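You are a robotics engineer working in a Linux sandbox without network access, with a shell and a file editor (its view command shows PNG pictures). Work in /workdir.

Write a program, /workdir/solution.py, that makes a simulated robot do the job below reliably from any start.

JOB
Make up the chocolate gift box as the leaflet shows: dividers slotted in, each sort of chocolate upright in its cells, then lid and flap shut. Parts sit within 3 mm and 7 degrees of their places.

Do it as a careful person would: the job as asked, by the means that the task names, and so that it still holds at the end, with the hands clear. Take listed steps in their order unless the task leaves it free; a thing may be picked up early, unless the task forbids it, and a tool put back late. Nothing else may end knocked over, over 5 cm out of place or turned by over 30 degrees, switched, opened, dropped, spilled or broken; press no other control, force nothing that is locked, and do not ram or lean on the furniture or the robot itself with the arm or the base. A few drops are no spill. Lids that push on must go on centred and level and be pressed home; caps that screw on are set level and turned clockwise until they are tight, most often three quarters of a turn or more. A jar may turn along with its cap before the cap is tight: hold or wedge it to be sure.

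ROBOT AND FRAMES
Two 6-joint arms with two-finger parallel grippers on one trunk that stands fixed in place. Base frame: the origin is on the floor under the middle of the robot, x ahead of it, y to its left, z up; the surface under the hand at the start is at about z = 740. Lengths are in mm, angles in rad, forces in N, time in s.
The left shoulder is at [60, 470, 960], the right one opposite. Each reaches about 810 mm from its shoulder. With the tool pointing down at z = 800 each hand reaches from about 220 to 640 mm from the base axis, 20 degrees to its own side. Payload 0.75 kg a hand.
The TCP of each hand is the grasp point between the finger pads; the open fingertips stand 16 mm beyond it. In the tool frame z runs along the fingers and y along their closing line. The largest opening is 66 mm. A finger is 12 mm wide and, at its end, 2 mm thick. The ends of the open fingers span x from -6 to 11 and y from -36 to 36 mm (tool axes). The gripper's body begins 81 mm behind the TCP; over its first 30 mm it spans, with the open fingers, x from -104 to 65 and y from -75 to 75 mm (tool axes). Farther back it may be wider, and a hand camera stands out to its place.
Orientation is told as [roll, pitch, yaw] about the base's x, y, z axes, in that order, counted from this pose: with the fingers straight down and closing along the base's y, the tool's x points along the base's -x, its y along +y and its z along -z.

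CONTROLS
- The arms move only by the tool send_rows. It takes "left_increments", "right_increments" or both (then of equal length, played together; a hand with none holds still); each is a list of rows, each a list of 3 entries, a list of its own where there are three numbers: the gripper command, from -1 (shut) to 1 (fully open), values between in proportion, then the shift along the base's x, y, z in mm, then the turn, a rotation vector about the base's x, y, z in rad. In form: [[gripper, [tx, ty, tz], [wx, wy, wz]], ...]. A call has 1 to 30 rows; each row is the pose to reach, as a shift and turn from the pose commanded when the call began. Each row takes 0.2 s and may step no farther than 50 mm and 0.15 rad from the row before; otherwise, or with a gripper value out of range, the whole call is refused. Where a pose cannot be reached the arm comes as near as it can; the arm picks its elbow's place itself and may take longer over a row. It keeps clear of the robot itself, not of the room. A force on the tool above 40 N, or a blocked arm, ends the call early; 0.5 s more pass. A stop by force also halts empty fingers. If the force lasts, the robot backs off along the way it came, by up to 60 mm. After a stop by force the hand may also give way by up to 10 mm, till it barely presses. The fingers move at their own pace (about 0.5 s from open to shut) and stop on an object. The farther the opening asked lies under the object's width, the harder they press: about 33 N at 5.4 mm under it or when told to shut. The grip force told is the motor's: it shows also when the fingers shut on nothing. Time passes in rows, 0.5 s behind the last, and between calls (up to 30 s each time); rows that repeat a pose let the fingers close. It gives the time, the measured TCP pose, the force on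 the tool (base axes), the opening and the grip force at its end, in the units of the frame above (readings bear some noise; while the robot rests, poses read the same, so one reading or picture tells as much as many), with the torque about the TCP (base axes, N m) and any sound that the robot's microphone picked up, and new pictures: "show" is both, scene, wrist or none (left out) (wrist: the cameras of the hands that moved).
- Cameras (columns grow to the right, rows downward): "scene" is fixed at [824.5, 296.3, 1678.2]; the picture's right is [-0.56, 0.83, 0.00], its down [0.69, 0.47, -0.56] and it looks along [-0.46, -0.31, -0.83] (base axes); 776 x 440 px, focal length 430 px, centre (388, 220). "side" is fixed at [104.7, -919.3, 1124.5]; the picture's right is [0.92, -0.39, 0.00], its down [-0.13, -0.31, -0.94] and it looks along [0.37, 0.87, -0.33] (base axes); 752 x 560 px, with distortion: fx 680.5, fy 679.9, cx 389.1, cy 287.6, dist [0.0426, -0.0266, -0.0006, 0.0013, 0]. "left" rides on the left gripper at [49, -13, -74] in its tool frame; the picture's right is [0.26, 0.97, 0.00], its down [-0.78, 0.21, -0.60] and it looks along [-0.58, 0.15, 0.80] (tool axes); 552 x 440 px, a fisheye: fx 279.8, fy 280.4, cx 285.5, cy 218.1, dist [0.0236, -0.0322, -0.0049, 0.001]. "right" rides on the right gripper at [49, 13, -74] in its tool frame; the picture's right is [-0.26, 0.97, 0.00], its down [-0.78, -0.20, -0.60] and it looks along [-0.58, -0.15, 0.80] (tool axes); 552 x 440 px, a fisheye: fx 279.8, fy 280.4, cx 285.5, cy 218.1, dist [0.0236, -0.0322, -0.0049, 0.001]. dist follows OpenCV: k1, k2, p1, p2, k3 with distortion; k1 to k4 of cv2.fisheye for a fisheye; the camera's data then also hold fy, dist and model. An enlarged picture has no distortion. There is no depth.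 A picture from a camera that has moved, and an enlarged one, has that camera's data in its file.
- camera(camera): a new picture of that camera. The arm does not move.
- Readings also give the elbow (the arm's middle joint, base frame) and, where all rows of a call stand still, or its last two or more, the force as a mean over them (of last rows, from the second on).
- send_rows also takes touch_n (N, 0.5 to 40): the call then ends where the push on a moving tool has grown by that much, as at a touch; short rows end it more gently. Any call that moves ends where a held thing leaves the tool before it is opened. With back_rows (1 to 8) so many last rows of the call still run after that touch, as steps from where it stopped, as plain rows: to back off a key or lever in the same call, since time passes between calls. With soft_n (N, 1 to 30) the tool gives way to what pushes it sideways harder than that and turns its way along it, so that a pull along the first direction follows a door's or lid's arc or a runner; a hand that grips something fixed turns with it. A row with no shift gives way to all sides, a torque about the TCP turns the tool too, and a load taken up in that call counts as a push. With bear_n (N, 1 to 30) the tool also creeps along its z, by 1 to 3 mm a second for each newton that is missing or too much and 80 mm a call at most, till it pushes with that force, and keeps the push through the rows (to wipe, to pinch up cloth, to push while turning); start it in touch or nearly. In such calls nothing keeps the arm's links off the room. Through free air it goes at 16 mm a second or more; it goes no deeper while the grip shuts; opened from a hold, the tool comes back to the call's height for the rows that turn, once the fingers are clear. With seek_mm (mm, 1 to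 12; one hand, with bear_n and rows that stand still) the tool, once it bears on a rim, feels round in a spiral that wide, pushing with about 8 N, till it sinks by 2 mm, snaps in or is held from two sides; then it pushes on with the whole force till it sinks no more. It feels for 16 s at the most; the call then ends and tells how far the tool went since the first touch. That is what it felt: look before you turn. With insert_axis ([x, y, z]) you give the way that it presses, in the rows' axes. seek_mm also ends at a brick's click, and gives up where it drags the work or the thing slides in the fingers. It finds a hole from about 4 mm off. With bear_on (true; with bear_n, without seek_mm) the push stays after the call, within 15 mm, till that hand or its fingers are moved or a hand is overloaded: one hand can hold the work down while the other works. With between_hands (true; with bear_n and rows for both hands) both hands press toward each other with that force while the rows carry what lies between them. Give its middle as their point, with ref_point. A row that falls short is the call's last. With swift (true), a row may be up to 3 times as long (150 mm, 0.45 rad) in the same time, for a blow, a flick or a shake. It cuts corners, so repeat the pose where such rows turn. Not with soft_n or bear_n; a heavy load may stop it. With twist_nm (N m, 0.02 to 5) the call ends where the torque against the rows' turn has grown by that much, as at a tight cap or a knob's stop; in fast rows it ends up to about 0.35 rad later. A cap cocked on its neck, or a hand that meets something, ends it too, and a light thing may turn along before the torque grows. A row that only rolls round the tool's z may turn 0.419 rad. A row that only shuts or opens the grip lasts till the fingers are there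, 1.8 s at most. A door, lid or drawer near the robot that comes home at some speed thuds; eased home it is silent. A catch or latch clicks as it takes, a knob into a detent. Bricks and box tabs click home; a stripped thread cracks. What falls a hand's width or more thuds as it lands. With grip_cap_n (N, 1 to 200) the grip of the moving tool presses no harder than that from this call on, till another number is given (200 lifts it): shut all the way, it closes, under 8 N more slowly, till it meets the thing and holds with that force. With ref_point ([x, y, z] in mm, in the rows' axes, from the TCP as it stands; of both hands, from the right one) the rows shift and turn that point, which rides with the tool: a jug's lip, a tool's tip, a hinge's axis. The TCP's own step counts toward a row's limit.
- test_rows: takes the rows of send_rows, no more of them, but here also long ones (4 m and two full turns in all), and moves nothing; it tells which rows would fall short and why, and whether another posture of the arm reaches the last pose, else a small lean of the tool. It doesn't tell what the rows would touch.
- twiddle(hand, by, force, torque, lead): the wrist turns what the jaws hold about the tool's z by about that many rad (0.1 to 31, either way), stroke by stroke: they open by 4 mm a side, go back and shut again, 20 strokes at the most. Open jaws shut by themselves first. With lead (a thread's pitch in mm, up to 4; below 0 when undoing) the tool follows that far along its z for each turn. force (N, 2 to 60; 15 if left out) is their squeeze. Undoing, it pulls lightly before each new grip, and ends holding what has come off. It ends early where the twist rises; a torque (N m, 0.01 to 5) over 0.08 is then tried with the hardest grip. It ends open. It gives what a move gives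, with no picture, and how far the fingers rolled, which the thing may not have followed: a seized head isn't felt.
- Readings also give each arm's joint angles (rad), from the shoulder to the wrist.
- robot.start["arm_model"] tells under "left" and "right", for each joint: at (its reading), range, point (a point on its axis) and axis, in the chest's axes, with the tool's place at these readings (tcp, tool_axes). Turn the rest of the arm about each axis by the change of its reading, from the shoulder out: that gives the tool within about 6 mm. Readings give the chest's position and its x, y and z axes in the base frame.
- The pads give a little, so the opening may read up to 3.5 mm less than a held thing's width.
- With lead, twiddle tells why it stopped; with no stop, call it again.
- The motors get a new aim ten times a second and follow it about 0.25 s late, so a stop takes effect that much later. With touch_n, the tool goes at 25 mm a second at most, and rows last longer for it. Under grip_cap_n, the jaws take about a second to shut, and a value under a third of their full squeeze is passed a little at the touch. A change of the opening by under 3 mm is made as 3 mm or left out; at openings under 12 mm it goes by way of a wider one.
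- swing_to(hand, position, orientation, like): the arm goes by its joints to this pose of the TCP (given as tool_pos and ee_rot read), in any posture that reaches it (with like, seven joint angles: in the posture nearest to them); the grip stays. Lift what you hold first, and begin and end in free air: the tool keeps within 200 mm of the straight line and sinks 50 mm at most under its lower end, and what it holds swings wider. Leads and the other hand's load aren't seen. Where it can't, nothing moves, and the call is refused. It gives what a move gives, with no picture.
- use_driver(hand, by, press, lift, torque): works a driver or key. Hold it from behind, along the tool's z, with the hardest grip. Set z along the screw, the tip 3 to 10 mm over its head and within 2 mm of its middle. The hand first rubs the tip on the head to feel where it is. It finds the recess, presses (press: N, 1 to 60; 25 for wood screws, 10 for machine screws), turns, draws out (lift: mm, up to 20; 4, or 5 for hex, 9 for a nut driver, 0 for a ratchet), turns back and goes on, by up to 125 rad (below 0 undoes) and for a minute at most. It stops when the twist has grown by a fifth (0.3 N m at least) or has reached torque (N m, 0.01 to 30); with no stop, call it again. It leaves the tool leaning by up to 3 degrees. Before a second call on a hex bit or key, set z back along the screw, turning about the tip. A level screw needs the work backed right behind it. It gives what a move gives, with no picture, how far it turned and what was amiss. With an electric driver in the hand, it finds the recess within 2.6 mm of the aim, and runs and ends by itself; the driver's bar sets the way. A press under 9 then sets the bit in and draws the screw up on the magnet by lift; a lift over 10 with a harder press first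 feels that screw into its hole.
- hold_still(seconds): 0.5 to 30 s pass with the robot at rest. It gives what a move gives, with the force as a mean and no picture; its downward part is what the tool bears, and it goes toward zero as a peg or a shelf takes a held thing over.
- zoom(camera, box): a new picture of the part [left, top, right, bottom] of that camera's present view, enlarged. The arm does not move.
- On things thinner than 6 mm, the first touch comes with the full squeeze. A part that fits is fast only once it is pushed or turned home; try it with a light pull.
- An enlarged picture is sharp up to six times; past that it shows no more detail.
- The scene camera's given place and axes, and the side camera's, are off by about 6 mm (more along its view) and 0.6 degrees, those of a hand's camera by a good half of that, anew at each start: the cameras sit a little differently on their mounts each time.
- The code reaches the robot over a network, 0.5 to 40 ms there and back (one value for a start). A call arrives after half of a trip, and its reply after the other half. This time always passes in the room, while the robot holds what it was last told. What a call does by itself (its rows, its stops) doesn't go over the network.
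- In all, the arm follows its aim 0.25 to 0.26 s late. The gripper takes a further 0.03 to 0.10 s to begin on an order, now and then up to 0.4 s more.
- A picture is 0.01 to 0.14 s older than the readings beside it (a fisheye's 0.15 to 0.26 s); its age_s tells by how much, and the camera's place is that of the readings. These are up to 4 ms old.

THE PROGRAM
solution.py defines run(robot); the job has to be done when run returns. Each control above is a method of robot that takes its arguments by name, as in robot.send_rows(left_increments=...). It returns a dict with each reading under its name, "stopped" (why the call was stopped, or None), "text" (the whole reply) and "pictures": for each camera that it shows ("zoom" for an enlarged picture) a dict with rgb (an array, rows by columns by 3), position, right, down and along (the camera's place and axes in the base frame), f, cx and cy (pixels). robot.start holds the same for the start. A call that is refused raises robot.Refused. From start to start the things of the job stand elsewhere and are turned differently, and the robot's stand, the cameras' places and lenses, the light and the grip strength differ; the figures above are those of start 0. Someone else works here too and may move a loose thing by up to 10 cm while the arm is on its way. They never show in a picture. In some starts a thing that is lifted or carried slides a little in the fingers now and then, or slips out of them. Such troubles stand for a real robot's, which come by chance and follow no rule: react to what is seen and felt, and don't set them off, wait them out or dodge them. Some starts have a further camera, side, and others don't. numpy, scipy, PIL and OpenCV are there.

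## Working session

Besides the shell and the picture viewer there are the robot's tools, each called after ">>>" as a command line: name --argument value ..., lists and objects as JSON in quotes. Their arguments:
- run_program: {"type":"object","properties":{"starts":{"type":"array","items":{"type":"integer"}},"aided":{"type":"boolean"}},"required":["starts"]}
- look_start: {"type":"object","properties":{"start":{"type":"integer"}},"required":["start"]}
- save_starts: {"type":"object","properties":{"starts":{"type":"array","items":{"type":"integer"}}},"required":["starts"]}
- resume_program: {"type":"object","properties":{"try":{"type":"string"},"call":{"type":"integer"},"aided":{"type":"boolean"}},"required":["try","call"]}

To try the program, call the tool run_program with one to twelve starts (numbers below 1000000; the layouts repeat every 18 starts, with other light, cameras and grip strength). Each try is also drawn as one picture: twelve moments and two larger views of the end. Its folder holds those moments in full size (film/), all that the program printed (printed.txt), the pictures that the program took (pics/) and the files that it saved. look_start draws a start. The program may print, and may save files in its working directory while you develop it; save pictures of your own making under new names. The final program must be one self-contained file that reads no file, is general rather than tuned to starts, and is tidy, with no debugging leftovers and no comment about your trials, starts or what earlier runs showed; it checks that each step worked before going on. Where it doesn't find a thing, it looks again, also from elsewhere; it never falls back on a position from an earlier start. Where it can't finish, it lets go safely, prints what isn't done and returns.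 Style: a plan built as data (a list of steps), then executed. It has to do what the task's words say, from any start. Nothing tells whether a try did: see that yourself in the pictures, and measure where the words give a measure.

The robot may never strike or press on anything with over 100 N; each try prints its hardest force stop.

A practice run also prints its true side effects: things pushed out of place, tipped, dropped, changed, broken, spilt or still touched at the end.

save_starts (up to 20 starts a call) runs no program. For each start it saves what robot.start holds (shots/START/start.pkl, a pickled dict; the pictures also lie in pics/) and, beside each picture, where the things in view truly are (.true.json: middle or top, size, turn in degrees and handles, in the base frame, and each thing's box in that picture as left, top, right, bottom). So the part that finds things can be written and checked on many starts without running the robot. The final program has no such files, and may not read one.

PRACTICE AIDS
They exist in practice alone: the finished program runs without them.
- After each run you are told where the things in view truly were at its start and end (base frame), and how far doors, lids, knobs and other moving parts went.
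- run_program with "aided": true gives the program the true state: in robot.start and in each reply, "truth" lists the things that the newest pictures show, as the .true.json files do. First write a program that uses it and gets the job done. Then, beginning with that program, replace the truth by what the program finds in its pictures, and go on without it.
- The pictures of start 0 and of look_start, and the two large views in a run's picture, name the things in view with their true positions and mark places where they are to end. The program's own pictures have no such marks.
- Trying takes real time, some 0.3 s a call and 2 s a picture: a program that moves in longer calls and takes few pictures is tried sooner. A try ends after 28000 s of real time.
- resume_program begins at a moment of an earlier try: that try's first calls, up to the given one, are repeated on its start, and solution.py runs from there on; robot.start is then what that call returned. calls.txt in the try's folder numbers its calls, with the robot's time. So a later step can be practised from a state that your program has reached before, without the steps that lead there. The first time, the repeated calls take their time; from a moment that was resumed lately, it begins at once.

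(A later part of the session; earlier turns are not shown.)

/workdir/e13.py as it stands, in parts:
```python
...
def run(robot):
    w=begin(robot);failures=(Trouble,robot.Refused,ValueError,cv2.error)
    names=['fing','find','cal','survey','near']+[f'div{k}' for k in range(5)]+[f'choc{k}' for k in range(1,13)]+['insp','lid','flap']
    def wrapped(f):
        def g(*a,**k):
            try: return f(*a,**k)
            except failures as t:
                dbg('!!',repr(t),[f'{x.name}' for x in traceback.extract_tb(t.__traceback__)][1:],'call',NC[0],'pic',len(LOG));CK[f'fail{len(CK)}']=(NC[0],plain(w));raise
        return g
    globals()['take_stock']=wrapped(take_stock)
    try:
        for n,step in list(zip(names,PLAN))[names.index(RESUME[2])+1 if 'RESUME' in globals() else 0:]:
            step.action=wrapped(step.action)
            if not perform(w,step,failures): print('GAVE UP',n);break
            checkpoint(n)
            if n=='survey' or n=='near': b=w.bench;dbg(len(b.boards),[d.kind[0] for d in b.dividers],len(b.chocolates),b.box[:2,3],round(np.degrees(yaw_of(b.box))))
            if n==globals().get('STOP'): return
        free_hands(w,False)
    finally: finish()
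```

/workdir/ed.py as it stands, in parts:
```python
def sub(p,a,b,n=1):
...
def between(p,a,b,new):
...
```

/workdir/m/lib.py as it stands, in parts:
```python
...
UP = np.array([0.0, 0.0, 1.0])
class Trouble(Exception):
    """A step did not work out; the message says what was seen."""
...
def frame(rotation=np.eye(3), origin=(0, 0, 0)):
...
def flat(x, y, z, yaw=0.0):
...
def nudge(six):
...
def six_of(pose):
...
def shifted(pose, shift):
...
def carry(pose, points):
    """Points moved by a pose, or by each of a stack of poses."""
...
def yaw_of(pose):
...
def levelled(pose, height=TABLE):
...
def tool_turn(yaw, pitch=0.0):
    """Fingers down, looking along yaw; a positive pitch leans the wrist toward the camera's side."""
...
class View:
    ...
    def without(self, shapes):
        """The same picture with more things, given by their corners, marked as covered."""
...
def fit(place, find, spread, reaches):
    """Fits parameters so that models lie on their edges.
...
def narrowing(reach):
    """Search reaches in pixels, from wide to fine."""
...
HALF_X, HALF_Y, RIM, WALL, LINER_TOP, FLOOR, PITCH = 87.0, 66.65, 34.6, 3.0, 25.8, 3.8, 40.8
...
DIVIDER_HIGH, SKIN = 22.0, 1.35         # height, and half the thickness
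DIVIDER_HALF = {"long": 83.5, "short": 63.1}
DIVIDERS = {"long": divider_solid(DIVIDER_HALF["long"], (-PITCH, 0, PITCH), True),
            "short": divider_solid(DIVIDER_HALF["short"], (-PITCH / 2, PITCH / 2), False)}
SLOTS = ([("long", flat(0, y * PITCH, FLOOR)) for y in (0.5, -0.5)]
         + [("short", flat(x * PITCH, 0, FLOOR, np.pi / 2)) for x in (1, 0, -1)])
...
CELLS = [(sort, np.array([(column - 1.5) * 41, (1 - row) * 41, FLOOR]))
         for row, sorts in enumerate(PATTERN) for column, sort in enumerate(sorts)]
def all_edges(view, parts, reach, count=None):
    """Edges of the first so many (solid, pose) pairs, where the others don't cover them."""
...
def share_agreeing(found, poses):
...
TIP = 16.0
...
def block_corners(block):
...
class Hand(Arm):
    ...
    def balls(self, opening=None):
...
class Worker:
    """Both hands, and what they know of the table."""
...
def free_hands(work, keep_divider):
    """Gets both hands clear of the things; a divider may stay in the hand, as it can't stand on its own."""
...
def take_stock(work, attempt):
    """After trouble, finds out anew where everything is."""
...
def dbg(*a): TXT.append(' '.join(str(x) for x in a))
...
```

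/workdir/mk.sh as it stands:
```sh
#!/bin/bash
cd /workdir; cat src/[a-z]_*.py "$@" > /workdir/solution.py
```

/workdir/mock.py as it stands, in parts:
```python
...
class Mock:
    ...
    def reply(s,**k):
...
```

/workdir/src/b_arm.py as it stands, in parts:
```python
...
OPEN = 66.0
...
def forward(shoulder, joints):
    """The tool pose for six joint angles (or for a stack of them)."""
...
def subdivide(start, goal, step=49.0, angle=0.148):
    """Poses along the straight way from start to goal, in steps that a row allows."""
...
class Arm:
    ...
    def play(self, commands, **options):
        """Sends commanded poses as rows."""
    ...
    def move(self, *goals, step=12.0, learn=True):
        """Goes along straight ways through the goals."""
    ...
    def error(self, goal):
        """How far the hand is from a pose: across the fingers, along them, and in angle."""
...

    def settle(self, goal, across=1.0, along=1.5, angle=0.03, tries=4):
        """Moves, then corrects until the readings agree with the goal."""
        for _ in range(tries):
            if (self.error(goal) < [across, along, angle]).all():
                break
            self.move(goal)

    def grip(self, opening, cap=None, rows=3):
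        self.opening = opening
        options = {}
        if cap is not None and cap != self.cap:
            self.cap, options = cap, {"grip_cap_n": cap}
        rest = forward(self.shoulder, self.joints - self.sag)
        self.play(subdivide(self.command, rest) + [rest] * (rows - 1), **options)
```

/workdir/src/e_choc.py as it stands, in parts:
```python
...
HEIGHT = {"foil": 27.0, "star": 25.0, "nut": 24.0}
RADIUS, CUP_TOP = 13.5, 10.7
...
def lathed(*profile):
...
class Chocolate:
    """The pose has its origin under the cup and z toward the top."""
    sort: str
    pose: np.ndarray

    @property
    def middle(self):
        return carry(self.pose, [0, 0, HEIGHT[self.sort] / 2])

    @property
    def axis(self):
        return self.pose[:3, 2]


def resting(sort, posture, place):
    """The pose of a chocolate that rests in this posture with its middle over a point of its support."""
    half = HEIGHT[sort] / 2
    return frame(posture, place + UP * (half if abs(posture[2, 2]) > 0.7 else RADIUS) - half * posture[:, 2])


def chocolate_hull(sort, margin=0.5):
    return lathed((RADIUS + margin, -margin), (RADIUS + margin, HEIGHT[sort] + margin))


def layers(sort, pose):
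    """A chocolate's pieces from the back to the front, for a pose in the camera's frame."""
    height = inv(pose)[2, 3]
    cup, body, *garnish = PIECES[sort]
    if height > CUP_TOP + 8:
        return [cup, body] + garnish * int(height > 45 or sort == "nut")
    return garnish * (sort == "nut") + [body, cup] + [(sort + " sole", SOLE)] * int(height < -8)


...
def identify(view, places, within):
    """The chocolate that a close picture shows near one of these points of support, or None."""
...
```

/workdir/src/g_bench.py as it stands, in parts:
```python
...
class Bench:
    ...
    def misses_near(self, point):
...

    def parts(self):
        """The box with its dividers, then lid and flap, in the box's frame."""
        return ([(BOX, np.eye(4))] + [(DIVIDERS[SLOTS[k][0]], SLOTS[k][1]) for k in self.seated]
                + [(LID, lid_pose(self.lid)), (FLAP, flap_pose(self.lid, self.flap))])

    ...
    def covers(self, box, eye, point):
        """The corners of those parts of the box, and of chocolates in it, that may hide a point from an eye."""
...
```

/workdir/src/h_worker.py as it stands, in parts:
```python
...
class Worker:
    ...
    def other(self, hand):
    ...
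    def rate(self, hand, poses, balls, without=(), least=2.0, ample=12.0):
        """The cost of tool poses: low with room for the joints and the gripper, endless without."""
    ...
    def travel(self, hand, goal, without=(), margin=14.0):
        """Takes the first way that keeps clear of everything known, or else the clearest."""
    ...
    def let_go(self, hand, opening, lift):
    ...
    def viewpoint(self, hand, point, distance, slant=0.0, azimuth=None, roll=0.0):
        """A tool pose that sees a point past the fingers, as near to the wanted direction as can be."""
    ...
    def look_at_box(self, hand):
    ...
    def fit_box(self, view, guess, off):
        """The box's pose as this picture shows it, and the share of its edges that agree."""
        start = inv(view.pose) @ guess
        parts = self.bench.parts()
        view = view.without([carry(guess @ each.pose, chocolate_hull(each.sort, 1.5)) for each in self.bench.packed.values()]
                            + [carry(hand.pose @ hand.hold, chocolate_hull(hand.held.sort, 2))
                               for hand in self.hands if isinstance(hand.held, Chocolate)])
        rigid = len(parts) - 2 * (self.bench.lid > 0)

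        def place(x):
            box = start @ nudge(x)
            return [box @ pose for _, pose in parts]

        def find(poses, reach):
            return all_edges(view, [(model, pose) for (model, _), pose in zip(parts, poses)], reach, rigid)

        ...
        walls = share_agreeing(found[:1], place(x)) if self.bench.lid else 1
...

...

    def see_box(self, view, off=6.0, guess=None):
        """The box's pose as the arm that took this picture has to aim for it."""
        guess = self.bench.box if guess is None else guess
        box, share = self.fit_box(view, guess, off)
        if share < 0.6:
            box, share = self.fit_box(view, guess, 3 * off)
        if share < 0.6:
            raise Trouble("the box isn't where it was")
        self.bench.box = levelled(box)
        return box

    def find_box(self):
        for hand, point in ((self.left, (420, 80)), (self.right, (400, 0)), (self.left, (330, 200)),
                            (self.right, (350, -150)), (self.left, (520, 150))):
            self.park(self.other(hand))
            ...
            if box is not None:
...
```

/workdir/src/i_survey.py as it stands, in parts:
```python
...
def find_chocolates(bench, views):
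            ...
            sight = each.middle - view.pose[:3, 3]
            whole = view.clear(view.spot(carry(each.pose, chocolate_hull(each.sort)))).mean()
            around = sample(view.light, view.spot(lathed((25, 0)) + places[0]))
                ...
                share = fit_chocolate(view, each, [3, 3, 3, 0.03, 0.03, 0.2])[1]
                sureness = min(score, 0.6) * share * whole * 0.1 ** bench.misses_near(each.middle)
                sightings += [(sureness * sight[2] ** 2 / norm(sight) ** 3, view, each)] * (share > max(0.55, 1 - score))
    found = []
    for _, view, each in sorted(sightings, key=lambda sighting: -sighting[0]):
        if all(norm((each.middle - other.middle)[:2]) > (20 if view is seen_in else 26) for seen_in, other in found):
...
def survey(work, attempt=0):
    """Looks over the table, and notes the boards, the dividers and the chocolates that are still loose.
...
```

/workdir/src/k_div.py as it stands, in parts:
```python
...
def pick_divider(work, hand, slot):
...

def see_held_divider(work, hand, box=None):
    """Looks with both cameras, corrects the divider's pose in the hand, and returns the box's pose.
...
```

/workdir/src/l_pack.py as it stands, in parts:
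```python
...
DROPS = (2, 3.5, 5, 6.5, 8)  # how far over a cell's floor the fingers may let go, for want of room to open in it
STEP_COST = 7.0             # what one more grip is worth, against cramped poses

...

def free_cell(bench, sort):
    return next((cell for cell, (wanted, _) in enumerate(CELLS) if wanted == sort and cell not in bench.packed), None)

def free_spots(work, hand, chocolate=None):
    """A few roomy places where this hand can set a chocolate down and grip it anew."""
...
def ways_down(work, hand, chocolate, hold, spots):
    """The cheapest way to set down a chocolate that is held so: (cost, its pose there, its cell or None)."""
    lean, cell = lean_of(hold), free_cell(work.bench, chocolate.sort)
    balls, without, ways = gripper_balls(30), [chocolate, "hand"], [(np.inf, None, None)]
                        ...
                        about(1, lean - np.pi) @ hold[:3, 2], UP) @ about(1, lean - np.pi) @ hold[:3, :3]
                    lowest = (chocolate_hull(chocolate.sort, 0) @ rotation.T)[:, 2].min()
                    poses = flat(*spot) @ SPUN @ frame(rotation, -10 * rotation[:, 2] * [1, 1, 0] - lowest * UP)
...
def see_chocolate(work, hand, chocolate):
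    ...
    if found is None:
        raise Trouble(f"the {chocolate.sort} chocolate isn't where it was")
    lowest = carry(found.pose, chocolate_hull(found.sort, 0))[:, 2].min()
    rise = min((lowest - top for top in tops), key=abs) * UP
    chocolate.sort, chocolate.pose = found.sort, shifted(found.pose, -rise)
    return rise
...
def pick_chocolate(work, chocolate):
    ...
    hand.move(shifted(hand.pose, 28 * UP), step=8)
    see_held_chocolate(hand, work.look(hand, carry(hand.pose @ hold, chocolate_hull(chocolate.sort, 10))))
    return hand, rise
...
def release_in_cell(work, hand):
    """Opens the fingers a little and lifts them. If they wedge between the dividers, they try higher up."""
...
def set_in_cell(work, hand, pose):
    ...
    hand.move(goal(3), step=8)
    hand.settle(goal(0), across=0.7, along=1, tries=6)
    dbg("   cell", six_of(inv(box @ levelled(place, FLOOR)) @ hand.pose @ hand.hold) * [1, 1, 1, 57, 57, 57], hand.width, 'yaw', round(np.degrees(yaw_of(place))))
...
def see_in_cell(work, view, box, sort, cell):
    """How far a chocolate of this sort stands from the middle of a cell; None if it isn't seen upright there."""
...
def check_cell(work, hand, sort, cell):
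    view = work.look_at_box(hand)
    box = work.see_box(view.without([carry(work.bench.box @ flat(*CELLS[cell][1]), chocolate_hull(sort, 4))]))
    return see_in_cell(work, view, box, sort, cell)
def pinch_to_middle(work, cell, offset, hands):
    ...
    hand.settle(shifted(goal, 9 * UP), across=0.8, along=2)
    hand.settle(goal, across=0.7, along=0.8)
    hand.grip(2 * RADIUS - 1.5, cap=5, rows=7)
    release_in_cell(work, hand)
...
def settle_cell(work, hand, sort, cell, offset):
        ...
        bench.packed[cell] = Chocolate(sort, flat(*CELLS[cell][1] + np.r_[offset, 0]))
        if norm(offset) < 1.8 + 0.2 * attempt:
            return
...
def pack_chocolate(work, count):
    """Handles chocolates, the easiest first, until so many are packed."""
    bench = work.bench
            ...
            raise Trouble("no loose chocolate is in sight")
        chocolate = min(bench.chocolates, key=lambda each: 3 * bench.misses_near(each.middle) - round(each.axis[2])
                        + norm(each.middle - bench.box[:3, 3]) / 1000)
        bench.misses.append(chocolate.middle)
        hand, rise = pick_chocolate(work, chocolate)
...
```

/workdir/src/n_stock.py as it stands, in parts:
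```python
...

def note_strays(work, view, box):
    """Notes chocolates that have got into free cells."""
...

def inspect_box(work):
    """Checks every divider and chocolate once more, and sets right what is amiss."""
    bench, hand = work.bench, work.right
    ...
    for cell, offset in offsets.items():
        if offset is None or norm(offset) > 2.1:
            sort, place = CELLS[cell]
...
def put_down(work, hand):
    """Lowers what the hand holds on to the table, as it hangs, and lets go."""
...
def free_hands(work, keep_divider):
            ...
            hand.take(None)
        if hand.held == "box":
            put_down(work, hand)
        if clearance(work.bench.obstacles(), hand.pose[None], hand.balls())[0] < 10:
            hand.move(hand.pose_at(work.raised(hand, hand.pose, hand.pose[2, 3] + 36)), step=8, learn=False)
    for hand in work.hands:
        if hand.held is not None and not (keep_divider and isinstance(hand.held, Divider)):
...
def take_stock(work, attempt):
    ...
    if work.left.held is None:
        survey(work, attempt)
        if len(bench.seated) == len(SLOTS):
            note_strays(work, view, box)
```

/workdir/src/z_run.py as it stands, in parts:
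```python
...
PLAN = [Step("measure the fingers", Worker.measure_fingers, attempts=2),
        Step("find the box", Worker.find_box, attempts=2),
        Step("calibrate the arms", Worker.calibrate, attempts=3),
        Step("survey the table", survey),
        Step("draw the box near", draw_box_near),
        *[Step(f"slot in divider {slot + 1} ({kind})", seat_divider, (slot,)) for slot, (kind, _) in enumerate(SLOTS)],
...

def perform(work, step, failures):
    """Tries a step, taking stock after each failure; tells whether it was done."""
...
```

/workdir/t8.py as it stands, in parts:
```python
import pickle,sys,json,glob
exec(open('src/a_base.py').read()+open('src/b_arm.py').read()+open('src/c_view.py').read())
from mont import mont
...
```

```bash
cd /workdir && cat > /tmp/p3.py <<'E'
from ed import *
f='src/b_arm.py'
between(f,'    def settle(','    def grip(','''    def settle(self, goal, across=1.0, along=1.5, angle=0.03, tries=4):
        """Moves, then corrects until the readings agree with the goal; the later tries ask for less."""
        for tried in range(tries):
            if (self.error(goal) < np.multiply([across, along, angle], max(1, 0.6 + 0.14 * tried))).all():
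                break
            self.move(goal)

''')
between(f,'        rest = forward(self.shoulder, self.joints - self.sag)\n        self.play(subdivide',None,'''        rest, read = forward(self.shoulder, self.joints - self.sag), self.read
        try:
            self.play(subdivide(self.command, rest) + [rest] * (rows - 1), **options)
        except Trouble:
            if "left the tool" not in str(self.reply["stopped"]):
                raise
            self.command = read                 # a thing slid away from the closing fingers, which ends a call
            self.play(subdivide(self.command, rest) + [rest] * (rows - 1))

    @property
    def stalled(self):
        """Whether the fingers press on something."""
        return self.width > self.opening + 0.7 and self.reply[self.name + "_gripper_force"] > 1.5
''')
f='src/e_choc.py'
sub(f,'''        return self.pose[:3, 2]

''','''        return self.pose[:3, 2]

    def hull(self, margin=0.5):
        """Corners round it, in its own frame."""
        return lathed((RADIUS + margin, -margin), (RADIUS + margin, HEIGHT[self.sort] + margin))

''')
between(f,'def chocolate_hull','def layers','')
f='src/g_bench.py'
sub(f,'''    pose: np.ndarray

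''','''    pose: np.ndarray

    def hull(self, margin=0.5):
        half = DIVIDER_HALF[self.kind]
        return block_corners(np.array([[-half, -SKIN, 0], [half, SKIN, DIVIDER_HIGH]]) + [[-margin], [margin]])

''')
sub(f,'chocolate_hull(each.sort)','each.hull()')
f='src/h_worker.py'
between(f,'        view = view.without([carry(guess @ each.pose','        rigid =','''        view = view.without([carry(guess @ each.pose, each.hull(1.5)) for each in self.bench.packed.values()]
                            + [carry(hand.pose @ hand.hold, hand.held.hull(2))
                               for hand in self.hands if hand.held not in (None, "box")])
''')
between(f,'    def see_box(','    def find_box(','''    def see_box(self, view, off=6.0, guess=None):
        """The box's pose as the arm that took this picture has to aim for it."""
        guess, fits = self.bench.box if guess is None else guess, []
        for x, y, wider in ((0, 0, 1), (7, 7, 1.3), (-7, -7, 1.3), (7, -7, 1.3), (-7, 7, 1.3), (0, 0, 3)):
            fits.append(self.fit_box(view, guess @ flat(x, y, 0), off * wider))
            if fits[-1][1] > 0.8:
                break
        box, share = max(fits, key=lambda each: each[1])
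        if share < 0.6:
            raise Trouble("the box isn't where it was")
        self.bench.box = levelled(box)
        return box

''')
sub('src/i_survey.py','chocolate_hull(each.sort)','each.hull()')

f='src/k_div.py'
between(f,'def see_held_divider',None,'''def fit_held_divider(work, hand, views, boxes, hold, off):
    """Fits the box in both pictures and the divider's pose in the hand: (boxes, hold, share of agreeing edges)."""
    models, poses = zip((DIVIDERS[hand.held.kind], None), *work.bench.parts())
    rigid = len(models) - 2

    def place(x):
        seen = [box @ nudge(six) for box, six in zip(boxes, x.reshape(3, 6))]
        held = inv(seen[1]) @ hand.pose @ hold @ nudge(x[12:])
        first, second = [[inv(view.pose) @ box @ pose for pose in (held, *poses[1:])] for view, box in zip(views, seen)]
        return first[:rigid] + second[:rigid] + [first, second]

    def find(placed, reach):
        return [edges for view, scene in zip(views, placed[-2:])
                for edges in all_edges(view, list(zip(models, scene)), reach, rigid)]

    spread = np.r_[[1, 1, 1, 0.005, 0.005, 0.005], off * np.array([0.7, 0.7, 0.5, 0.002, 0.002, 0.003]),
                   off * np.array([1, 0.15, 1, 0.002, 0.01, 0.003])]
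    x, _, found = fit(place, find, spread, narrowing(5 * off))
    return ([box @ nudge(six) for box, six in zip(boxes, x.reshape(3, 6))], hold @ nudge(x[12:]),
            share_agreeing(found[::rigid], place(x)[::rigid]))


def see_held_divider(work, hand, boxes, far=False):
    """Looks with both cameras and corrects the divider's pose in the hand.

    Takes and returns the box's pose as the watching and the holding arm see it. From close by the
    holding hand sees little of the box, so that pose is only refined.
    """
    if hand.width < 0.6:
        raise Trouble("the divider is not in the hand")
    views = [work.look_at_box(each) for each in (work.other(hand), hand)]
    boxes = [work.see_box(views[0], guess=boxes[0]), work.see_box(views[1], guess=boxes[1]) if far else boxes[1]]
    fits = []
    for off, swing in [(2, 0), (6, 0), (6, 0.15), (6, -0.15), (6, 0.35), (6, -0.35)][far:]:
        fits.append(fit_held_divider(work, hand, views, boxes, nudge([0, 0, TIP, 0, swing, 0]) @ shifted(hand.hold, -TIP * UP), off))
        if fits[-1][2] > 0.75:
            break
    boxes, hold, share = max(fits, key=lambda each: each[2])
    dbg("   share", round(share, 2), len(fits))
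    if share < 0.55:
        raise Trouble("the divider isn't in the hand as it should be")
    hand.hold, work.bench.box = hold, levelled(boxes[1])
    return boxes


def divider_miss(kind, place, pose):
    """How far a divider is from a place (lengthwise, sideways, and in twist at its ends), and its higher end's height."""
    near, far = carry(inv(place) @ pose, [[side * DIVIDER_HALF[kind], 0, 0] for side in (-1, 1)])
    return np.r_[(near + far)[:2], far[1] - near[1]] / 2, max(near[2], far[2])


def watch_box(work, hand):
    """Puts a hand's camera where it sees into the box from a front corner; returns the box's pose in that view."""
    box = work.bench.box
    hand.grip(OPEN)
    work.travel(hand, work.viewpoint(hand, box[:3, 3] + 25 * UP, 250, slant=0.95, azimuth=yaw_of(box) + 2.25))
    watched, work.bench.box = work.see_box(work.look_at_box(hand)), box
    return watched


def insert_divider(work, hand, slot, watched):
    """Lowers a divider past the rim, into its slots and home. Where it is caught, it is aimed anew from above."""
    kind, place = SLOTS[slot]
    places = np.array([place, place @ flat(0, 0, 0, np.pi)])
    place = places[work.rate(hand, work.bench.box @ places @ inv(hand.hold), hand.balls()[:-len(hand.held_balls)],
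                             least=-2, ample=8).argmin()]

    def goal(lift, lengthwise=0.0, sideways=0.0, twist=0.0):
        return boxes[1] @ place @ flat(lengthwise, sideways, lift, twist / DIVIDER_HALF[kind]) @ inv(hand.hold)

    boxes, drift, pushes = [watched, work.bench.box], np.zeros(3), 0
    work.travel(hand, goal(52))
    for look in range(18):
        boxes = see_held_divider(work, hand, boxes, far=look == 0)
        miss, height = divider_miss(kind, boxes[1] @ place, hand.pose @ hand.hold)
        dbg("   miss", np.r_[miss, height], six_of(hand.hold @ frame(tool_turn(0)))*[1,1,1,57,57,57], hand.width)
        hover, below = (35, 25.5) if height > 29 else (25.5, 14)
        if pushes and height < 0.9 + 0.5 * pushes:
            return work.let_go(hand, 12, 45)
        if pushes == 3:
            break
        if height < 19.5:
            pushes += 1
            lifts = np.linspace(height - 1, -2 * pushes, 12)
            hand.move(*(goal(lift, 0, 0.5 * np.sin(k * np.pi / 2)) for k, lift in enumerate(lifts)), learn=False)
        elif height > hover + 7:
            hand.settle(goal(hover), angle=0.012)
        elif height < hover - 2.5:
            drift += 0.5 * np.clip(miss, -2.5, 2.5)
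            hand.move(goal(hover + 4))
            hand.settle(goal(hover), angle=0.012)
        else:
            hand.settle(goal(hover), across=0.7, angle=0.012, tries=5)
            hand.move(goal(below, *-drift), step=4, learn=False)
    raise Trouble("the divider doesn't go home in its slots")


def seat_divider(work, slot):
    hand = work.left
    watched = watch_box(work, work.right)
    if hand.held is None:
        pick_divider(work, hand, slot)
    insert_divider(work, hand, slot, watched)
    work.bench.seated.append(slot)
''')

f='src/l_pack.py'
between(f,'def free_cell','def free_spots','''def free_cell(bench, chocolate):
    """A cell for this sort that holds no other chocolate, or None."""
    others = [carry(inv(bench.box), each.middle) for each in bench.chocolates if each is not chocolate]
    return next((cell for cell, (sort, place) in enumerate(CELLS) if sort == chocolate.sort and cell not in bench.packed
                 and all(abs(other - place)[:2].max() > 25 for other in others)), None)


''')
sub(f,'free_cell(work.bench, chocolate.sort)','free_cell(work.bench, chocolate)')
sub(f,'chocolate_hull(chocolate.sort, 0)','chocolate.hull(0)')
sub(f,'chocolate_hull(found.sort, 0)','found.hull(0)')
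sub(f,'chocolate_hull(chocolate.sort, 10)','chocolate.hull(10)')
sub(f,'''    box = work.see_box(view.without([carry(work.bench.box @ flat(*CELLS[cell][1]), chocolate_hull(sort, 4))]))''','''    wanted = Chocolate(sort, work.bench.box @ flat(*CELLS[cell][1]))
    box = work.see_box(view.without([carry(wanted.pose, wanted.hull(4))]))''')
sub(f,'''        raise Trouble(f"the {chocolate.sort} chocolate isn't where it was")
''','''        raise Trouble(f"the {chocolate.sort} chocolate isn't where it was")
    if found.axis[2] > 0.7 and all(cell in work.bench.packed for cell, (sort, _) in enumerate(CELLS) if sort == found.sort):
        raise Trouble(f"there seems to be one {found.sort} chocolate too many")
''')
sub(f,'hand.settle(goal(0), across=0.7, along=1, tries=6)','hand.settle(goal(0), across=0.7, along=1, tries=10)')
sub(f,'hand.settle(goal, across=0.7, along=0.8)\n    hand.grip(2 * RADIUS - 1.5,','hand.settle(goal, across=0.7, along=0.8, tries=7)\n    hand.grip(2 * RADIUS - 3,')
sub(f,'if norm(offset) < 1.8 + 0.2 * attempt:','if norm(offset) < OFF_CENTRE + 0.1 * attempt:')
sub(f,'STEP_COST = 7.0 ','OFF_CENTRE = 2.1            # how far from its cell\'s middle a chocolate may be seen to stand\nSTEP_COST = 7.0 ')
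sub(f,'''        chocolate = min(bench.chocolates, key=lambda each: 3 * bench.misses_near(each.middle) - round(each.axis[2])
                        + norm(each.middle - bench.box[:3, 3]) / 1000)
''','''        chocolate = min(bench.chocolates, key=lambda each: 3 * bench.misses_near(each.middle) - round(each.axis[2])
                        + norm(each.middle - bench.box[:3, 3]) / 1000 - 4 * bench.in_box(each.middle))
''')
sub(f,'"""Handles chocolates, the easiest first, until so many are packed."""','"""Handles chocolates, strays in the box and then the easiest first, until so many are packed."""')
sub('src/g_bench.py','''    def parts(self):''','''    def in_box(self, point):
        return (abs(carry(inv(self.box), point)[:2]) < [HALF_X, HALF_Y]).all()

    def parts(self):''')

f='src/n_stock.py'
between(f,'def note_strays','def inspect_box','''def review_cells(work, view, box):
    """Notes anew which cells are filled as they should be; returns the chocolates that have strayed into others."""
    bench, strays = work.bench, []
    for cell, (sort, place) in enumerate(CELLS):
        if cell in bench.packed and see_in_cell(work, view, box, sort, cell) is not None:
            continue
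        bench.packed.pop(cell, None)
        floor = carry(box, place)
        found = identify(view.without(bench.covers(box, view.pose[:3, 3], floor + 12 * UP)), [floor], 8)
        if found is not None:
            pose = inv(box) @ found.pose
            dbg("   stray", cell, found.sort, found.axis, pose[:3, 3] - place)
            if found.sort == sort and found.axis[2] > 0.95:
                bench.packed[cell] = Chocolate(sort, levelled(pose, FLOOR))
            else:
                strays.append(Chocolate(found.sort, bench.box @ pose))
    return strays


''')
sub(f,'"""Checks every divider and chocolate once more, and sets right what is amiss."""','"""Checks every chocolate once more, and sets right what is amiss."""')
sub(f,'norm(offset) > 2.1:','norm(offset) > OFF_CENTRE + 0.2:')
sub(f,'''        if hand.held == "box":
            put_down(work, hand)
        if clear''','''        if hand.held == "box":
            put_down(work, hand)
        if hand.held is None and hand.stalled:
            release_in_cell(work, hand)
        if clear''')
sub(f,'''        survey(work, attempt)
        if len(bench.seated) == len(SLOTS):
            note_strays(work, view, box)
''','''        strays = review_cells(work, view, box) if len(bench.seated) == len(SLOTS) else []
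        survey(work, attempt)
        bench.chocolates = (strays + bench.chocolates)[:len(CELLS) - len(bench.packed)]
''')
E
python3 /tmp/p3.py; grep -n "chocolate_hull" src/*.py *.py | cut -c1-150; sed -i 's/carry(each.pose, chocolate_hull(each.sort))/carry(each.pose, each.hull())/' t41.py; sed -n 1,200p mock.py | cut -c1-220
```

```text
solution.py:632:def chocolate_hull(sort, margin=0.5):
solution.py:933:        return shapes + [carry(box @ each.pose, chocolate_hull(each.sort)) for each in self.packed.values()
solution.py:1127:        view = view.without([carry(guess @ each.pose, chocolate_hull(each.sort, 1.5)) for each in self.bench.packed.values()]
solution.py:1128:                            + [carry(hand.pose @ hand.hold, chocolate_hull(hand.held.sort, 2))
solution.py:1301:            whole = view.clear(view.spot(carry(each.pose, chocolate_hull(each.sort)))).mean()
solution.py:1654:                    lowest = (chocolate_hull(chocolate.sort, 0) @ rotation.T)[:, 2].min()
solution.py:1711:    lowest = carry(found.pose, chocolate_hull(found.sort, 0))[:, 2].min()
solution.py:1760:    see_held_chocolate(hand, work.look(hand, carry(hand.pose @ hold, chocolate_hull(chocolate.sort, 10))))
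solution.py:1830:    box = work.see_box(view.without([carry(work.bench.box @ flat(*CELLS[cell][1]), chocolate_hull(sort, 4))]))
t23.py:5:    box,share=w.fit_box(v.without([carry(w.bench.box@flat(*place),chocolate_hull('foil',4))]),w.bench.box,5)
t24.py:10:    box,share=w.fit_box(v.without([carry(w.bench.box@flat(*place),chocolate_hull('foil',4))]),w.bench.box,5)
t31.py:16:            if carry(inv(v.pose),c.middle)[2]>50 and v.clear(v.spot(carry(c.pose,chocolate_hull(c.sort)))).mean()>.8:
t41.py:17:            whole = view.clear(view.spot(carry(each.pose, chocolate_hull(each.sort)))).mean()
"""Offline stand-in for smoke tests: python3 mock.py seed [save]  (runs solution.py)"""
import sys,os,pickle,time,numpy as np,cv2
G={};exec(compile(open('/workdir/solution.py').read(),'solution.py','exec'),G);globals().update({k:v for k,v in G.items() if not k.startswith('__')})
S0=pickle.load(open('/workdir/shots/0/start.pkl','rb'))
COL=dict(table=(140,160,172),white=(215,213,210),wood=(205,170,115),gold=(135,112,22),grey=(160,152,135),blue=(12,80,150),cup=(62,32,20),nut=(95,48,28),star=(215,205,170),foil=(150,12,28),black=(28,28,30),kernel=(170,110
class Mock:
    class Refused(Exception): pass
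    def __init__(s,seed,save=None,slips=0):
        s.rs=rs=np.random.RandomState(seed);s.t=0;s.save=save;s.n=0;s.slips=slips;s.worst={};s.heard=[]
        y=rs.uniform(0,1)**2*160
        s.tray=flat(rs.uniform(400,480),y-rs.uniform(275,320),755,rs.uniform(-.06,.06));s.rack=flat(rs.uniform(400,500),y+rs.uniform(275,320),755,rs.uniform(-.25,.25))
        s.box=flat(rs.uniform(370,510),y+10,740,rs.uniform(-3.14,3.14));s.lid=2.09;s.flap=0
        s.div=[Divider(k,s.rack@flat(x*42,0,0,np.pi/2)) for k,x in zip(['short']*3+['long']*2,range(-2,3))]
        s.choc=[]
        for k in range(12):
            sort=['foil','star','nut'][k%3]
            while 1:
                on=k<6 and rs.rand()<.95
                p=rs.uniform(-1,1,2)*([90,115] if on else [175,210])
                if not on and (abs(p)<[128,153]).all(): continue
                P=carry(s.tray,[*p,0]);b=abs(carry(inv(s.box),P)[:2])
                if (b<[106,86]).all() or P[0]<235 or any(norm(c.middle[:2]-P[:2])<48 for c in s.choc): continue
                break
            c=Chocolate(sort,nudge([0,0,0,0,0,rs.uniform(-3,3)])@nudge([0,0,0,0 if on else rs.choice([0,1.57,1.57,3.14]),0,0]));c.pose[:3,3]+=[P[0],P[1],800]-c.middle;s.rest(c);s.choc.append(c)
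        s.A={}
        for h in('left','right'):
            a=Arm(type('R',(),dict(start=S0)),h);a.bias=rs.randn(6)*.018;a.mount=inv(a.read)@camera_pose(S0['pictures'][h]);a.lens=shifted(a.mount,rs.randn(3)*2.8)@nudge([0,0,0,*rs.randn(3)*.003]);a.held=None;a.w=66.;s.A
        s.start=dict(S0)
    def support(s,p):
        if (abs(carry(inv(s.box),p)[:2])<[84,63]).all(): return 743.8
        return 755 if any((abs(carry(inv(b),p)[:2])<[110,135]).all() for b in(s.tray,s.rack)) else 740
    def rest(s,c):
        a=c.pose[:3,2];m=c.middle;to=UP if a[2]>.7 else -UP if a[2]<-.7 else unit(a*[1,1,0])
        c.pose=frame(turn_onto(a,to)@c.pose[:3,:3]);z=s.support(m)+(HEIGHT[c.sort]/2 if abs(to[2])>.5 else 13.5)
        c.pose[:3,3]+=[m[0],m[1],z]-c.middle;return m[2]-z
    def reply(s,**k):
        r=dict(time=round(s.t,1),stopped=None,text='\n'.join('heard: '+h for h in s.heard),pictures={},**k);s.heard=[]
        for h,a in s.A.items():
            p=forward(a.shoulder,a.joints);r[h+'_tool_pos']=(p[:3,3]+s.rs.randn(3)*.1).round(1).tolist();r[h+'_ee_rot']=Rotation.from_matrix(p[:3,:3]@tool_turn(0)).as_euler('xyz').round(3).tolist();r[h+'_width']=round(a.
        return r
    def getp(s,o): return s.box if o=='box' else o.pose
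    def setp(s,o,p):
        if o=='box':
            D=p@inv(s.box)
            for q in s.div+s.choc:
                if (abs(carry(inv(s.box),q.pose[:3,3])-[0,0,15])<[84,63,20]).all(): q.pose=D@q.pose
            s.box=p
        else: o.pose=p
    def drop(s,a,why=''):
        o=a.held;a.held=None
        if o=='box': h=s.box[2,3]-740;s.setp(o,levelled(s.box))
        elif o in s.choc: h=s.rest(o)
        else:
            h=o.pose[2,3]-s.support(o.pose[:3,3]);rel=inv(s.box)@o.pose
            for k,p in SLOTS:
                e=carry(inv(p)@rel,[[x*DIVIDER_HALF[k],0,0] for x in(-1,1)])
                if k==o.kind and abs(e[:,1]).max()<2 and abs(e[:,0].sum())<4 and e[:,2].max()<15: o.pose=s.box@p;break
            else:
                if h<8 and o.pose[2,2]>.9 and s.support(o.pose[:3,3])==755: o.pose=levelled(o.pose,755)
                else:
                    z=s.support(o.pose[:3,3]);o.pose=levelled(o.pose,{743.8:775.5,755:761.5}.get(z,741.5))@nudge([0,11,0,np.pi/2,0,0]);why+=' divider fell flat'
        if why or abs(h)>8.5: print('  [mock] released',getattr(o,'sort',getattr(o,'kind',o)),'from',round(h,1),why)
    def fingers(s,a,want):
        T=a.pose
        if a.held is not None:
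            if want>a.w+1: s.drop(a);a.w=want
            return
        if want<a.w:
            for o in s.choc+s.div+['box']:
                rel=inv(T)@s.getp(o)
                if o=='box': P=np.array([[x,y,z] for x,y in solid([],[],[loop(84,63.5,0)],3).points[:,:2] for z in(22,28,33)])
                elif o in s.choc: P=np.array([[13.1*np.cos(t),13.1*np.sin(t),z] for t in np.arange(0,6.28,.1) for z in np.linspace(0,HEIGHT[o.sort],9)])
                else: P=np.array([[x,y,z] for x in np.arange(-DIVIDER_HALF[o.kind],DIVIDER_HALF[o.kind],2) for y in(-1.5,1.5) for z in np.linspace(0,22,9)])
                Q=carry(rel,P);Q=Q[(abs(Q[:,0])<5)&(Q[:,2]<16)&(Q[:,2]>-10)&(abs(Q[:,1])<a.w/2+1)]
                if len(Q)>2:
                    w=np.ptp(Q[:,1])+(5 if o=='box' else 0)
                    if w>want:
                        a.w=w;a.held=o
                        for b in s.A.values():
                            if b is not a and b.held is o: b.held=None;b.w=b.w
                        if o in s.div:
                            n=rel[:3,1] if abs(rel[1,1])>.7 else rel[:3,2];R=turn_onto(n*np.sign(n[1]),[0,1,0]);c=Q.mean(0);rel=frame(R,c-R@c)@rel
                        a.rel=shifted(rel,[0,-(Q[:,1].max()+Q[:,1].min())/2,0]);s.setp(o,T@a.rel);return
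        a.w=max(want,.2)
    def goto(s,a,pose):
        q=inverse(a.shoulder,pose)
        if norm(forward(a.shoulder,q)[:3,3]-pose[:3,3])>1 or q[1]>1.24 or q[4]>2.2 or abs(q[5])>3.06: return False
        if abs(q-a.joints).max()>.7: print('  [mock] joint jump',q-a.joints)
        band=np.array([6,12,9,4,4,7])*1e-3;q=q+np.array([0,13,9,0,0,0])*1e-3
        new=np.clip(a.joints,q-band,q+band);a.joints=new+(new!=a.joints)*s.rs.randn(6)*.0006;a.command=pose
        if a.held is not None:
            s.setp(a.held,a.pose@a.rel)
            if a.held!='box' and s.rs.rand()<s.slips and a.pose[2,3]>800:
                if s.rs.rand()<.5: s.drop(a,'SLIP');a.w=.2 if a.opening<10 else a.opening
                else: a.rel=nudge([s.rs.randn()*2,0,abs(s.rs.randn())*2,0,s.rs.randn()*.07,0])@a.rel;print('  [mock] slid')
        tip=carry(inv(s.box)@a.pose,[0,0,16]);d=tip[1:]-[66.8,35];ang=np.arctan2(d[1],-d[0])%6.283
        if s.lid>0 and abs(tip[0])<90 and 60<norm(d)<165 and s.lid-.1<ang<s.lid+.08: s.lid=min(s.lid,ang-.1);s.lid*=s.lid>.85
        d=tip[1:]-[-66.8,36];ang=np.arctan2(-d[1],-d[0])
        if s.lid==0 and s.flap<1.5 and abs(tip[0])<86 and norm(d)<36 and 0<ang<1.7:
            s.flap=max(s.flap,ang+.15)
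            if s.flap>1.3: s.flap=1.57;s.heard.append('click')
        b=Bench(s.box,s.lid,s.flap,[],[o for o in s.div],s.choc,{},[(s.tray,(110,135)),(s.rack,(110,135))])
        g=clearance(b.obstacles([x.held for x in s.A.values()]),a.pose[None],np.vstack([finger_balls(a.w),BODY]))[0]
        if g<-1.5:
            f=sys._getframe(1);n=[]
            while f: n.append(f.f_code.co_name);f=f.f_back
            k='<'.join(x for x in n if x not in('send_rows','call','play','follow','<module>'))[:70];s.worst[k]=round(min(s.worst.get(k,0),g),1)
        return True
    def send_rows(s,left_increments=None,right_increments=None,**k):
        h='left' if left_increments else 'right';rows=left_increments or right_increments;a=s.A[h];c=a.command;assert 1<=len(rows)<=30;pv=[0,np.zeros(3),np.zeros(3)];s.n+=1
        for r in rows:
            if norm(np.subtract(r[1],pv[1]))>50 or norm(turn_of(turn(r[2])@turn(pv[2]).T))>.15 or abs(r[0])>1: raise s.Refused('row')
            pv=r;s.t+=.2;a.opening=(r[0]+1)*33
            if not s.goto(a,frame(turn(r[2])@c[:3,:3],c[:3,3]+r[1])): print('  [mock] out of reach');return dict(s.reply(),text='hand out of reach')
            s.fingers(a,a.opening)
        s.t+=.5;return s.reply()
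    def hold_still(s,seconds): s.t+=seconds;return s.reply()
    def swing_to(s,hand,position,orientation,like=None):
        assert s.goto(s.A[hand],frame(Rotation.from_euler('xyz',orientation).as_matrix()@tool_turn(0),position));return s.reply()
    def zoom(s,camera,box):
        a=s.A[camera];assert 0<=box[0]<box[2]<=552 and 0<=box[1]<box[3]<=440,box
        U=(np.array(list(product(box[::2],box[1::2])))-[285.5,218.1])/280;r=norm(U,axis=1,keepdims=True)+1e-9;U=U/r*np.tan(r);f=552/np.ptp(U,axis=0).max();c=276-f*(U.max(0)+U.min(0))/2
        cam=a.pose@a.lens;N=552;uv=np.stack(np.meshgrid(np.arange(N),np.arange(N)),-1);D=np.concatenate([(uv-c)/f,np.ones((N,N,1))],-1).astype(np.float32)
        Z=np.full((N,N),1e9,np.float32);I=np.full((N,N,3),200,np.float32)
        def prim(pose,blk,cols,rnd=False):
            blk=np.array(blk,np.float32);M=inv(cam)@pose;X=carry(M,block_corners(blk))
            if X[:,2].max()<1: return
            if X[:,2].min()>1: u=X[:,:2]/X[:,2:]*f+c;lo=np.clip(u.min(0),0,N).astype(int);hi=np.clip(u.max(0)+2,0,N).astype(int)
            else: lo,hi=(0,0),(N,N)
            w=np.s_[lo[1]:hi[1],lo[0]:hi[0]];d=D[w]@M[:3,:3].astype(np.float32);o=inv(M)[:3,3].astype(np.float32)
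            if d.size==0: return
            with np.errstate(all='ignore'):
                t0=(blk[0]-o)/d;t1=(blk[1]-o)/d;en=np.minimum(t0,t1);ex=np.maximum(t0,t1)
                if rnd:
                    A=(d[...,:2]**2).sum(-1);B=d[...,:2]@o[:2];q=np.sqrt(B*B-A*(o[:2]@o[:2]-blk[1,0]**2));en[...,0]=en[...,1]=(-B-q)/A;ex[...,0]=ex[...,1]=(-B+q)/A
                t=np.maximum(np.maximum(en[...,0],en[...,1]),en[...,2]);ok=(t<=np.minimum(np.minimum(ex[...,0],ex[...,1]),ex[...,2]))&(t>0)&(t<Z[w])
            cols=[cols]*3 if isinstance(cols,str) else cols
            Z[w][ok]=t[ok];I[w][ok]=(np.array([COL[k] for k in cols])*[[.8],[.85],[1]])[en[ok].argmax(-1)]
        E=np.eye(4);prim(E,[[170,-520,700],[900,700,740]],'table');prim(E,[[-200,-700,790],[192,700,833]],'black')
        for b in(s.tray,s.rack): prim(b,[[-110,-135,-15],[110,135,0]],'wood')
        prim(s.tray,[[-100,-125,-1],[100,125,.1]],'white');prim(nudge([660,100,740,0,.5,0]),[[0,-210,0],[2,210,300]],'white')
        for x in range(-2,3):
            for dx in(-4.5,4.5): prim(s.rack@flat(x*42+dx,0,0),[[-2.5,-40,0],[2.5,40,5]],'wood')
        for m,p in [(BOX,s.box),(LID,s.box@lid_pose(s.lid)),(FLAP,s.box@flap_pose(s.lid,s.flap))]+[(DIVIDERS[d.kind],d.pose) for d in s.div]:
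            for b,t in zip(m.blocks,m.tones): prim(p,b,[{1:'blue',-1:'gold',0:'grey' if -1 in t else 'white'}[k] for k in t])
        for o in s.choc:
            H=HEIGHT[o.sort]
            for r,z0,z1,k in [(13.3,0,3.5,'cup'),(14,3.5,7,'cup'),(14.7,7,10.6,'cup')]+([(13.5,10.5,21.6,'nut'),(3.6,21,26,'kernel')] if o.sort=='nut' else [(13.5,10.5,20 if H>26 else 22.6,o.sort),(11.1 if H>26 else 12,1
        for b in s.A.values():
            if b is not a:
                for blk in BODY_BLOCKS: prim(b.pose,blk,'black')
            for side in(-1,1):
                for k in range(4):
                    X=carry(inv(cam)@b.pose,finger_corners(side,b.w,FINGER[k:k+2]))
                    if X[:,2].min()<2 and b is not a: continue
                    m=np.zeros((N,N),np.uint8);cv2.fillConvexPoly(m,cv2.convexHull(((X[:,:2]/np.maximum(X[:,2:],2)*f+c)*8).clip(-1e5,1e5).astype(np.int32)),1,shift=3);I[(m>0)&(Z>X[:,2].mean()-8)]=COL['black']
        rgb=np.clip(cv2.GaussianBlur(I,(0,0),.7)+s.rs.randn(N,N,1)*1.5,0,255).astype(np.uint8);s.n+=1
        if s.save: cv2.imwrite(f'{s.save}/{s.n:03d}_zoom.png',rgb[:,:,::-1])
        g=forward(a.shoulder,a.joints)@a.mount
        return dict(time=round(s.t,1),text='',stopped=None,pictures=dict(zoom=dict(rgb=rgb,f=f,cx=c[0],cy=c[1],position=g[:3,3],right=g[:3,0],down=g[:3,1],along=g[:3,2])))
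    def report(s):
        L=[carry(inv(s.box),c.middle) for c in s.choc];e=[norm(wrap(p[:2]-[20.5,0],41)) for p,c in zip(L,s.choc) if abs(p[0])<84 and abs(p[1])<63 and c.pose[2,2]>.99]
        print('[mock] t',round(s.t),'calls',s.n,'box',s.box[:2,3].round(),round(np.degrees(yaw_of(s.box))),'seated',sum(any(k==d.kind and norm((s.box@p-d.pose)[:3,3])<.5 for k,p in SLOTS) for d in s.div),'chocs',len(e),r
if __name__=='__main__':
    os.makedirs('/workdir/m/pics',exist_ok=True);os.chdir('/workdir/m');os.system('rm -f pics/*')
    for seed in sys.argv[1].split(','):
        t=time.time();m=Mock(int(seed),'pics' if ',' not in sys.argv[1] else None,float(sys.argv[2]) if len(sys.argv)>2 else 0);G['MOCK']=m
        print('--- seed',seed,'box',m.box[:2,3].round(),round(np.degrees(yaw_of(m.box))));G['run'](m);m.report();print('real',round(time.time()-t))
```

```bash
cd /workdir && grep -c gripper_force mock.py; sed -i "s/r\[h+'_width'\]=round(a\./r[h+'_gripper_force']=5*(a.held is not None);r[h+'_width']=round(a./" mock.py; echo "" > r.py; ./mk.sh dev.py e13.py r.py; (python3 mock.py 3 > /tmp/m3.txt 2>&1 &) ; python3 mock.py 4,5 0.01 2>&1 | cut -c1-250 | tail -30; cut -c1-250 /tmp/m3.txt
```

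```text
1
--- seed 4 box [371. 160.] -89
Traceback (most recent call last):
  File "/workdir/mock.py", line 168, in <module>
    print('--- seed',seed,'box',m.box[:2,3].round(),round(np.degrees(yaw_of(m.box))));G['run'](m);m.report();print('real',round(time.time()-t))
                                                                                      ~~~~~~~~^^^
  File "solution.py", line 2300, in run
    if not perform(w,step,failures): print('GAVE UP',n);break
           ~~~~~~~^^^^^^^^^^^^^^^^^
  File "solution.py", line 2185, in perform
    step.action(work, *step.arguments)
    ~~~~~~~~~~~^^^^^^^^^^^^^^^^^^^^^^^
  File "solution.py", line 2292, in g
    try: return f(*a,**k)
                ~^^^^^^^^
  File "solution.py", line 1352, in survey
    bench.chocolates = find_chocolates(bench, views)[:len(CELLS) - len(bench.packed)]
                       ~~~~~~~~~~~~~~~^^^^^^^^^^^^^^
  File "solution.py", line 1325, in find_chocolates
    sightings += [(sureness * sight[2] ** 2 / norm(sight) ** 3, view, each)] * (share > max(0.55, 1 - score))
                 ~~~~~~~~~~~~~~~~~~~~~~~~~~~~~~~~~~~~~~~~~~~~~~~~~~~~~~~~~~~~^~~~~~~~~~~~~~~~~~~~~~~~~~~~~~~~
TypeError: can't multiply sequence by non-int of type 'numpy.bool'
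--- seed 3 box [399.  59.] -161
Traceback (most recent call last):
  File "/workdir/mock.py", line 168, in <module>
    print('--- seed',seed,'box',m.box[:2,3].round(),round(np.degrees(yaw_of(m.box))));G['run'](m);m.report();print('real',round(time.time()-t))
                                                                                      ~~~~~~~~^^^
  File "solution.py", line 2300, in run
    if not perform(w,step,failures): print('GAVE UP',n);break
           ~~~~~~~^^^^^^^^^^^^^^^^^
  File "solution.py", line 2185, in perform
    step.action(work, *step.arguments)
    ~~~~~~~~~~~^^^^^^^^^^^^^^^^^^^^^^^
  File "solution.py", line 2292, in g
    try: return f(*a,**k)
                ~^^^^^^^^
  File "solution.py", line 1352, in survey
    bench.chocolates = find_chocolates(bench, views)[:len(CELLS) - len(bench.packed)]
                       ~~~~~~~~~~~~~~~^^^^^^^^^^^^^^
  File "solution.py", line 1325, in find_chocolates
    sightings += [(sureness * sight[2] ** 2 / norm(sight) ** 3, view, each)] * (share > max(0.55, 1 - score))
                 ~~~~~~~~~~~~~~~~~~~~~~~~~~~~~~~~~~~~~~~~~~~~~~~~~~~~~~~~~~~~^~~~~~~~~~~~~~~~~~~~~~~~~~~~~~~~
TypeError: can't multiply sequence by non-int of type 'numpy.bool'
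```

```bash
cd /workdir && cat > /tmp/p4.py <<'E'
from ed import *
between('src/i_survey.py','                sureness = min(score','    found = []','''                sureness = min(score, 0.6) * share * whole * 0.1 ** bench.misses_near(each.middle)
                if share > max(0.55, 1 - score):
                    sightings.append((sureness * sight[2] ** 2 / norm(sight) ** 3, view, each))
''')
f='src/z_run.py'
between(f,'def perform',None,'''def perform(work, step):
    """Tries a step, taking stock after each failure; tells whether it was done."""
    for attempt in range(step.attempts):
        try:
            if attempt:
                take_stock(work, attempt)
            step.action(work, *step.arguments)
            return True
        except Exception as trouble:
            print(f"{step.name}: {trouble}")
    return False


def run(robot):
    work, undone = Worker(robot), list(PLAN)
    while undone and perform(work, undone[0]):
        undone.pop(0)
    try:
        free_hands(work, keep_divider=False)
    except Exception as trouble:
        print(f"the hands could not be cleared: {trouble}")
    print("Not done: " + ", ".join(step.name for step in undone) if undone else "The box is made up and shut.")
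''')
sub('e13.py','failures=(Trouble,robot.Refused,ValueError,cv2.error)','failures=Exception')
sub('e13.py','perform(w,step,failures)','perform(w,step)')
E
python3 /tmp/p4.py; ./mk.sh dev.py e13.py r.py; (python3 mock.py 3 > /tmp/m3.txt 2>&1 &) ; python3 mock.py 4,5 0.01 2>&1 | cut -c1-250 | tail -30; cut -c1-250 /tmp/m3.txt
```

```text
--- seed 4 box [371. 160.] -89
  [mock] slid
  [mock] released short from 177.0 SLIP divider fell flat
slot in divider 4 (short): the divider is not in the hand
slot in divider 4 (short): the short divider isn't where it was
slot in divider 4 (short): the right hand finds no place to look from
slot in divider 4 (short): the short divider isn't where it was
slot in divider 4 (short): the short divider isn't where it was
GAVE UP div3
[mock] t 646 calls 308 box [332. 103.] -31 seated 3 chocs 0 0 lid 2.09 0 hits {}
real 72
--- seed 5 box [443.  18.] -73
  [mock] released long from 77.0 SLIP divider fell flat
slot in divider 1 (long): the divider is not in the hand
  [mock] slid
slot in divider 2 (long): the long divider isn't where it was
slot in divider 2 (long): the long divider isn't where it was
slot in divider 2 (long): the long divider isn't where it was
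  [mock] released long from 6.8  divider fell flat
slot in divider 2 (long): the fingers closed on something thicker than a divider
  [mock] released long from 6.8  divider fell flat
slot in divider 2 (long): the fingers closed on something thicker than a divider
GAVE UP div1
[mock] t 682 calls 291 box [333.  20.] -30 seated 1 chocs 0 0 lid 2.09 0 hits {}
real 62
--- seed 3 box [399.  59.] -161
shut the flap: no hand can get at the lid
shut the flap: no hand can get at the lid
shut the flap: no hand can get at the lid
GAVE UP flap
[mock] t 1025 calls 542 box [328.  58.] -60 seated 5 chocs 12 1.6 lid 0.0 0 hits {}
real 97
```

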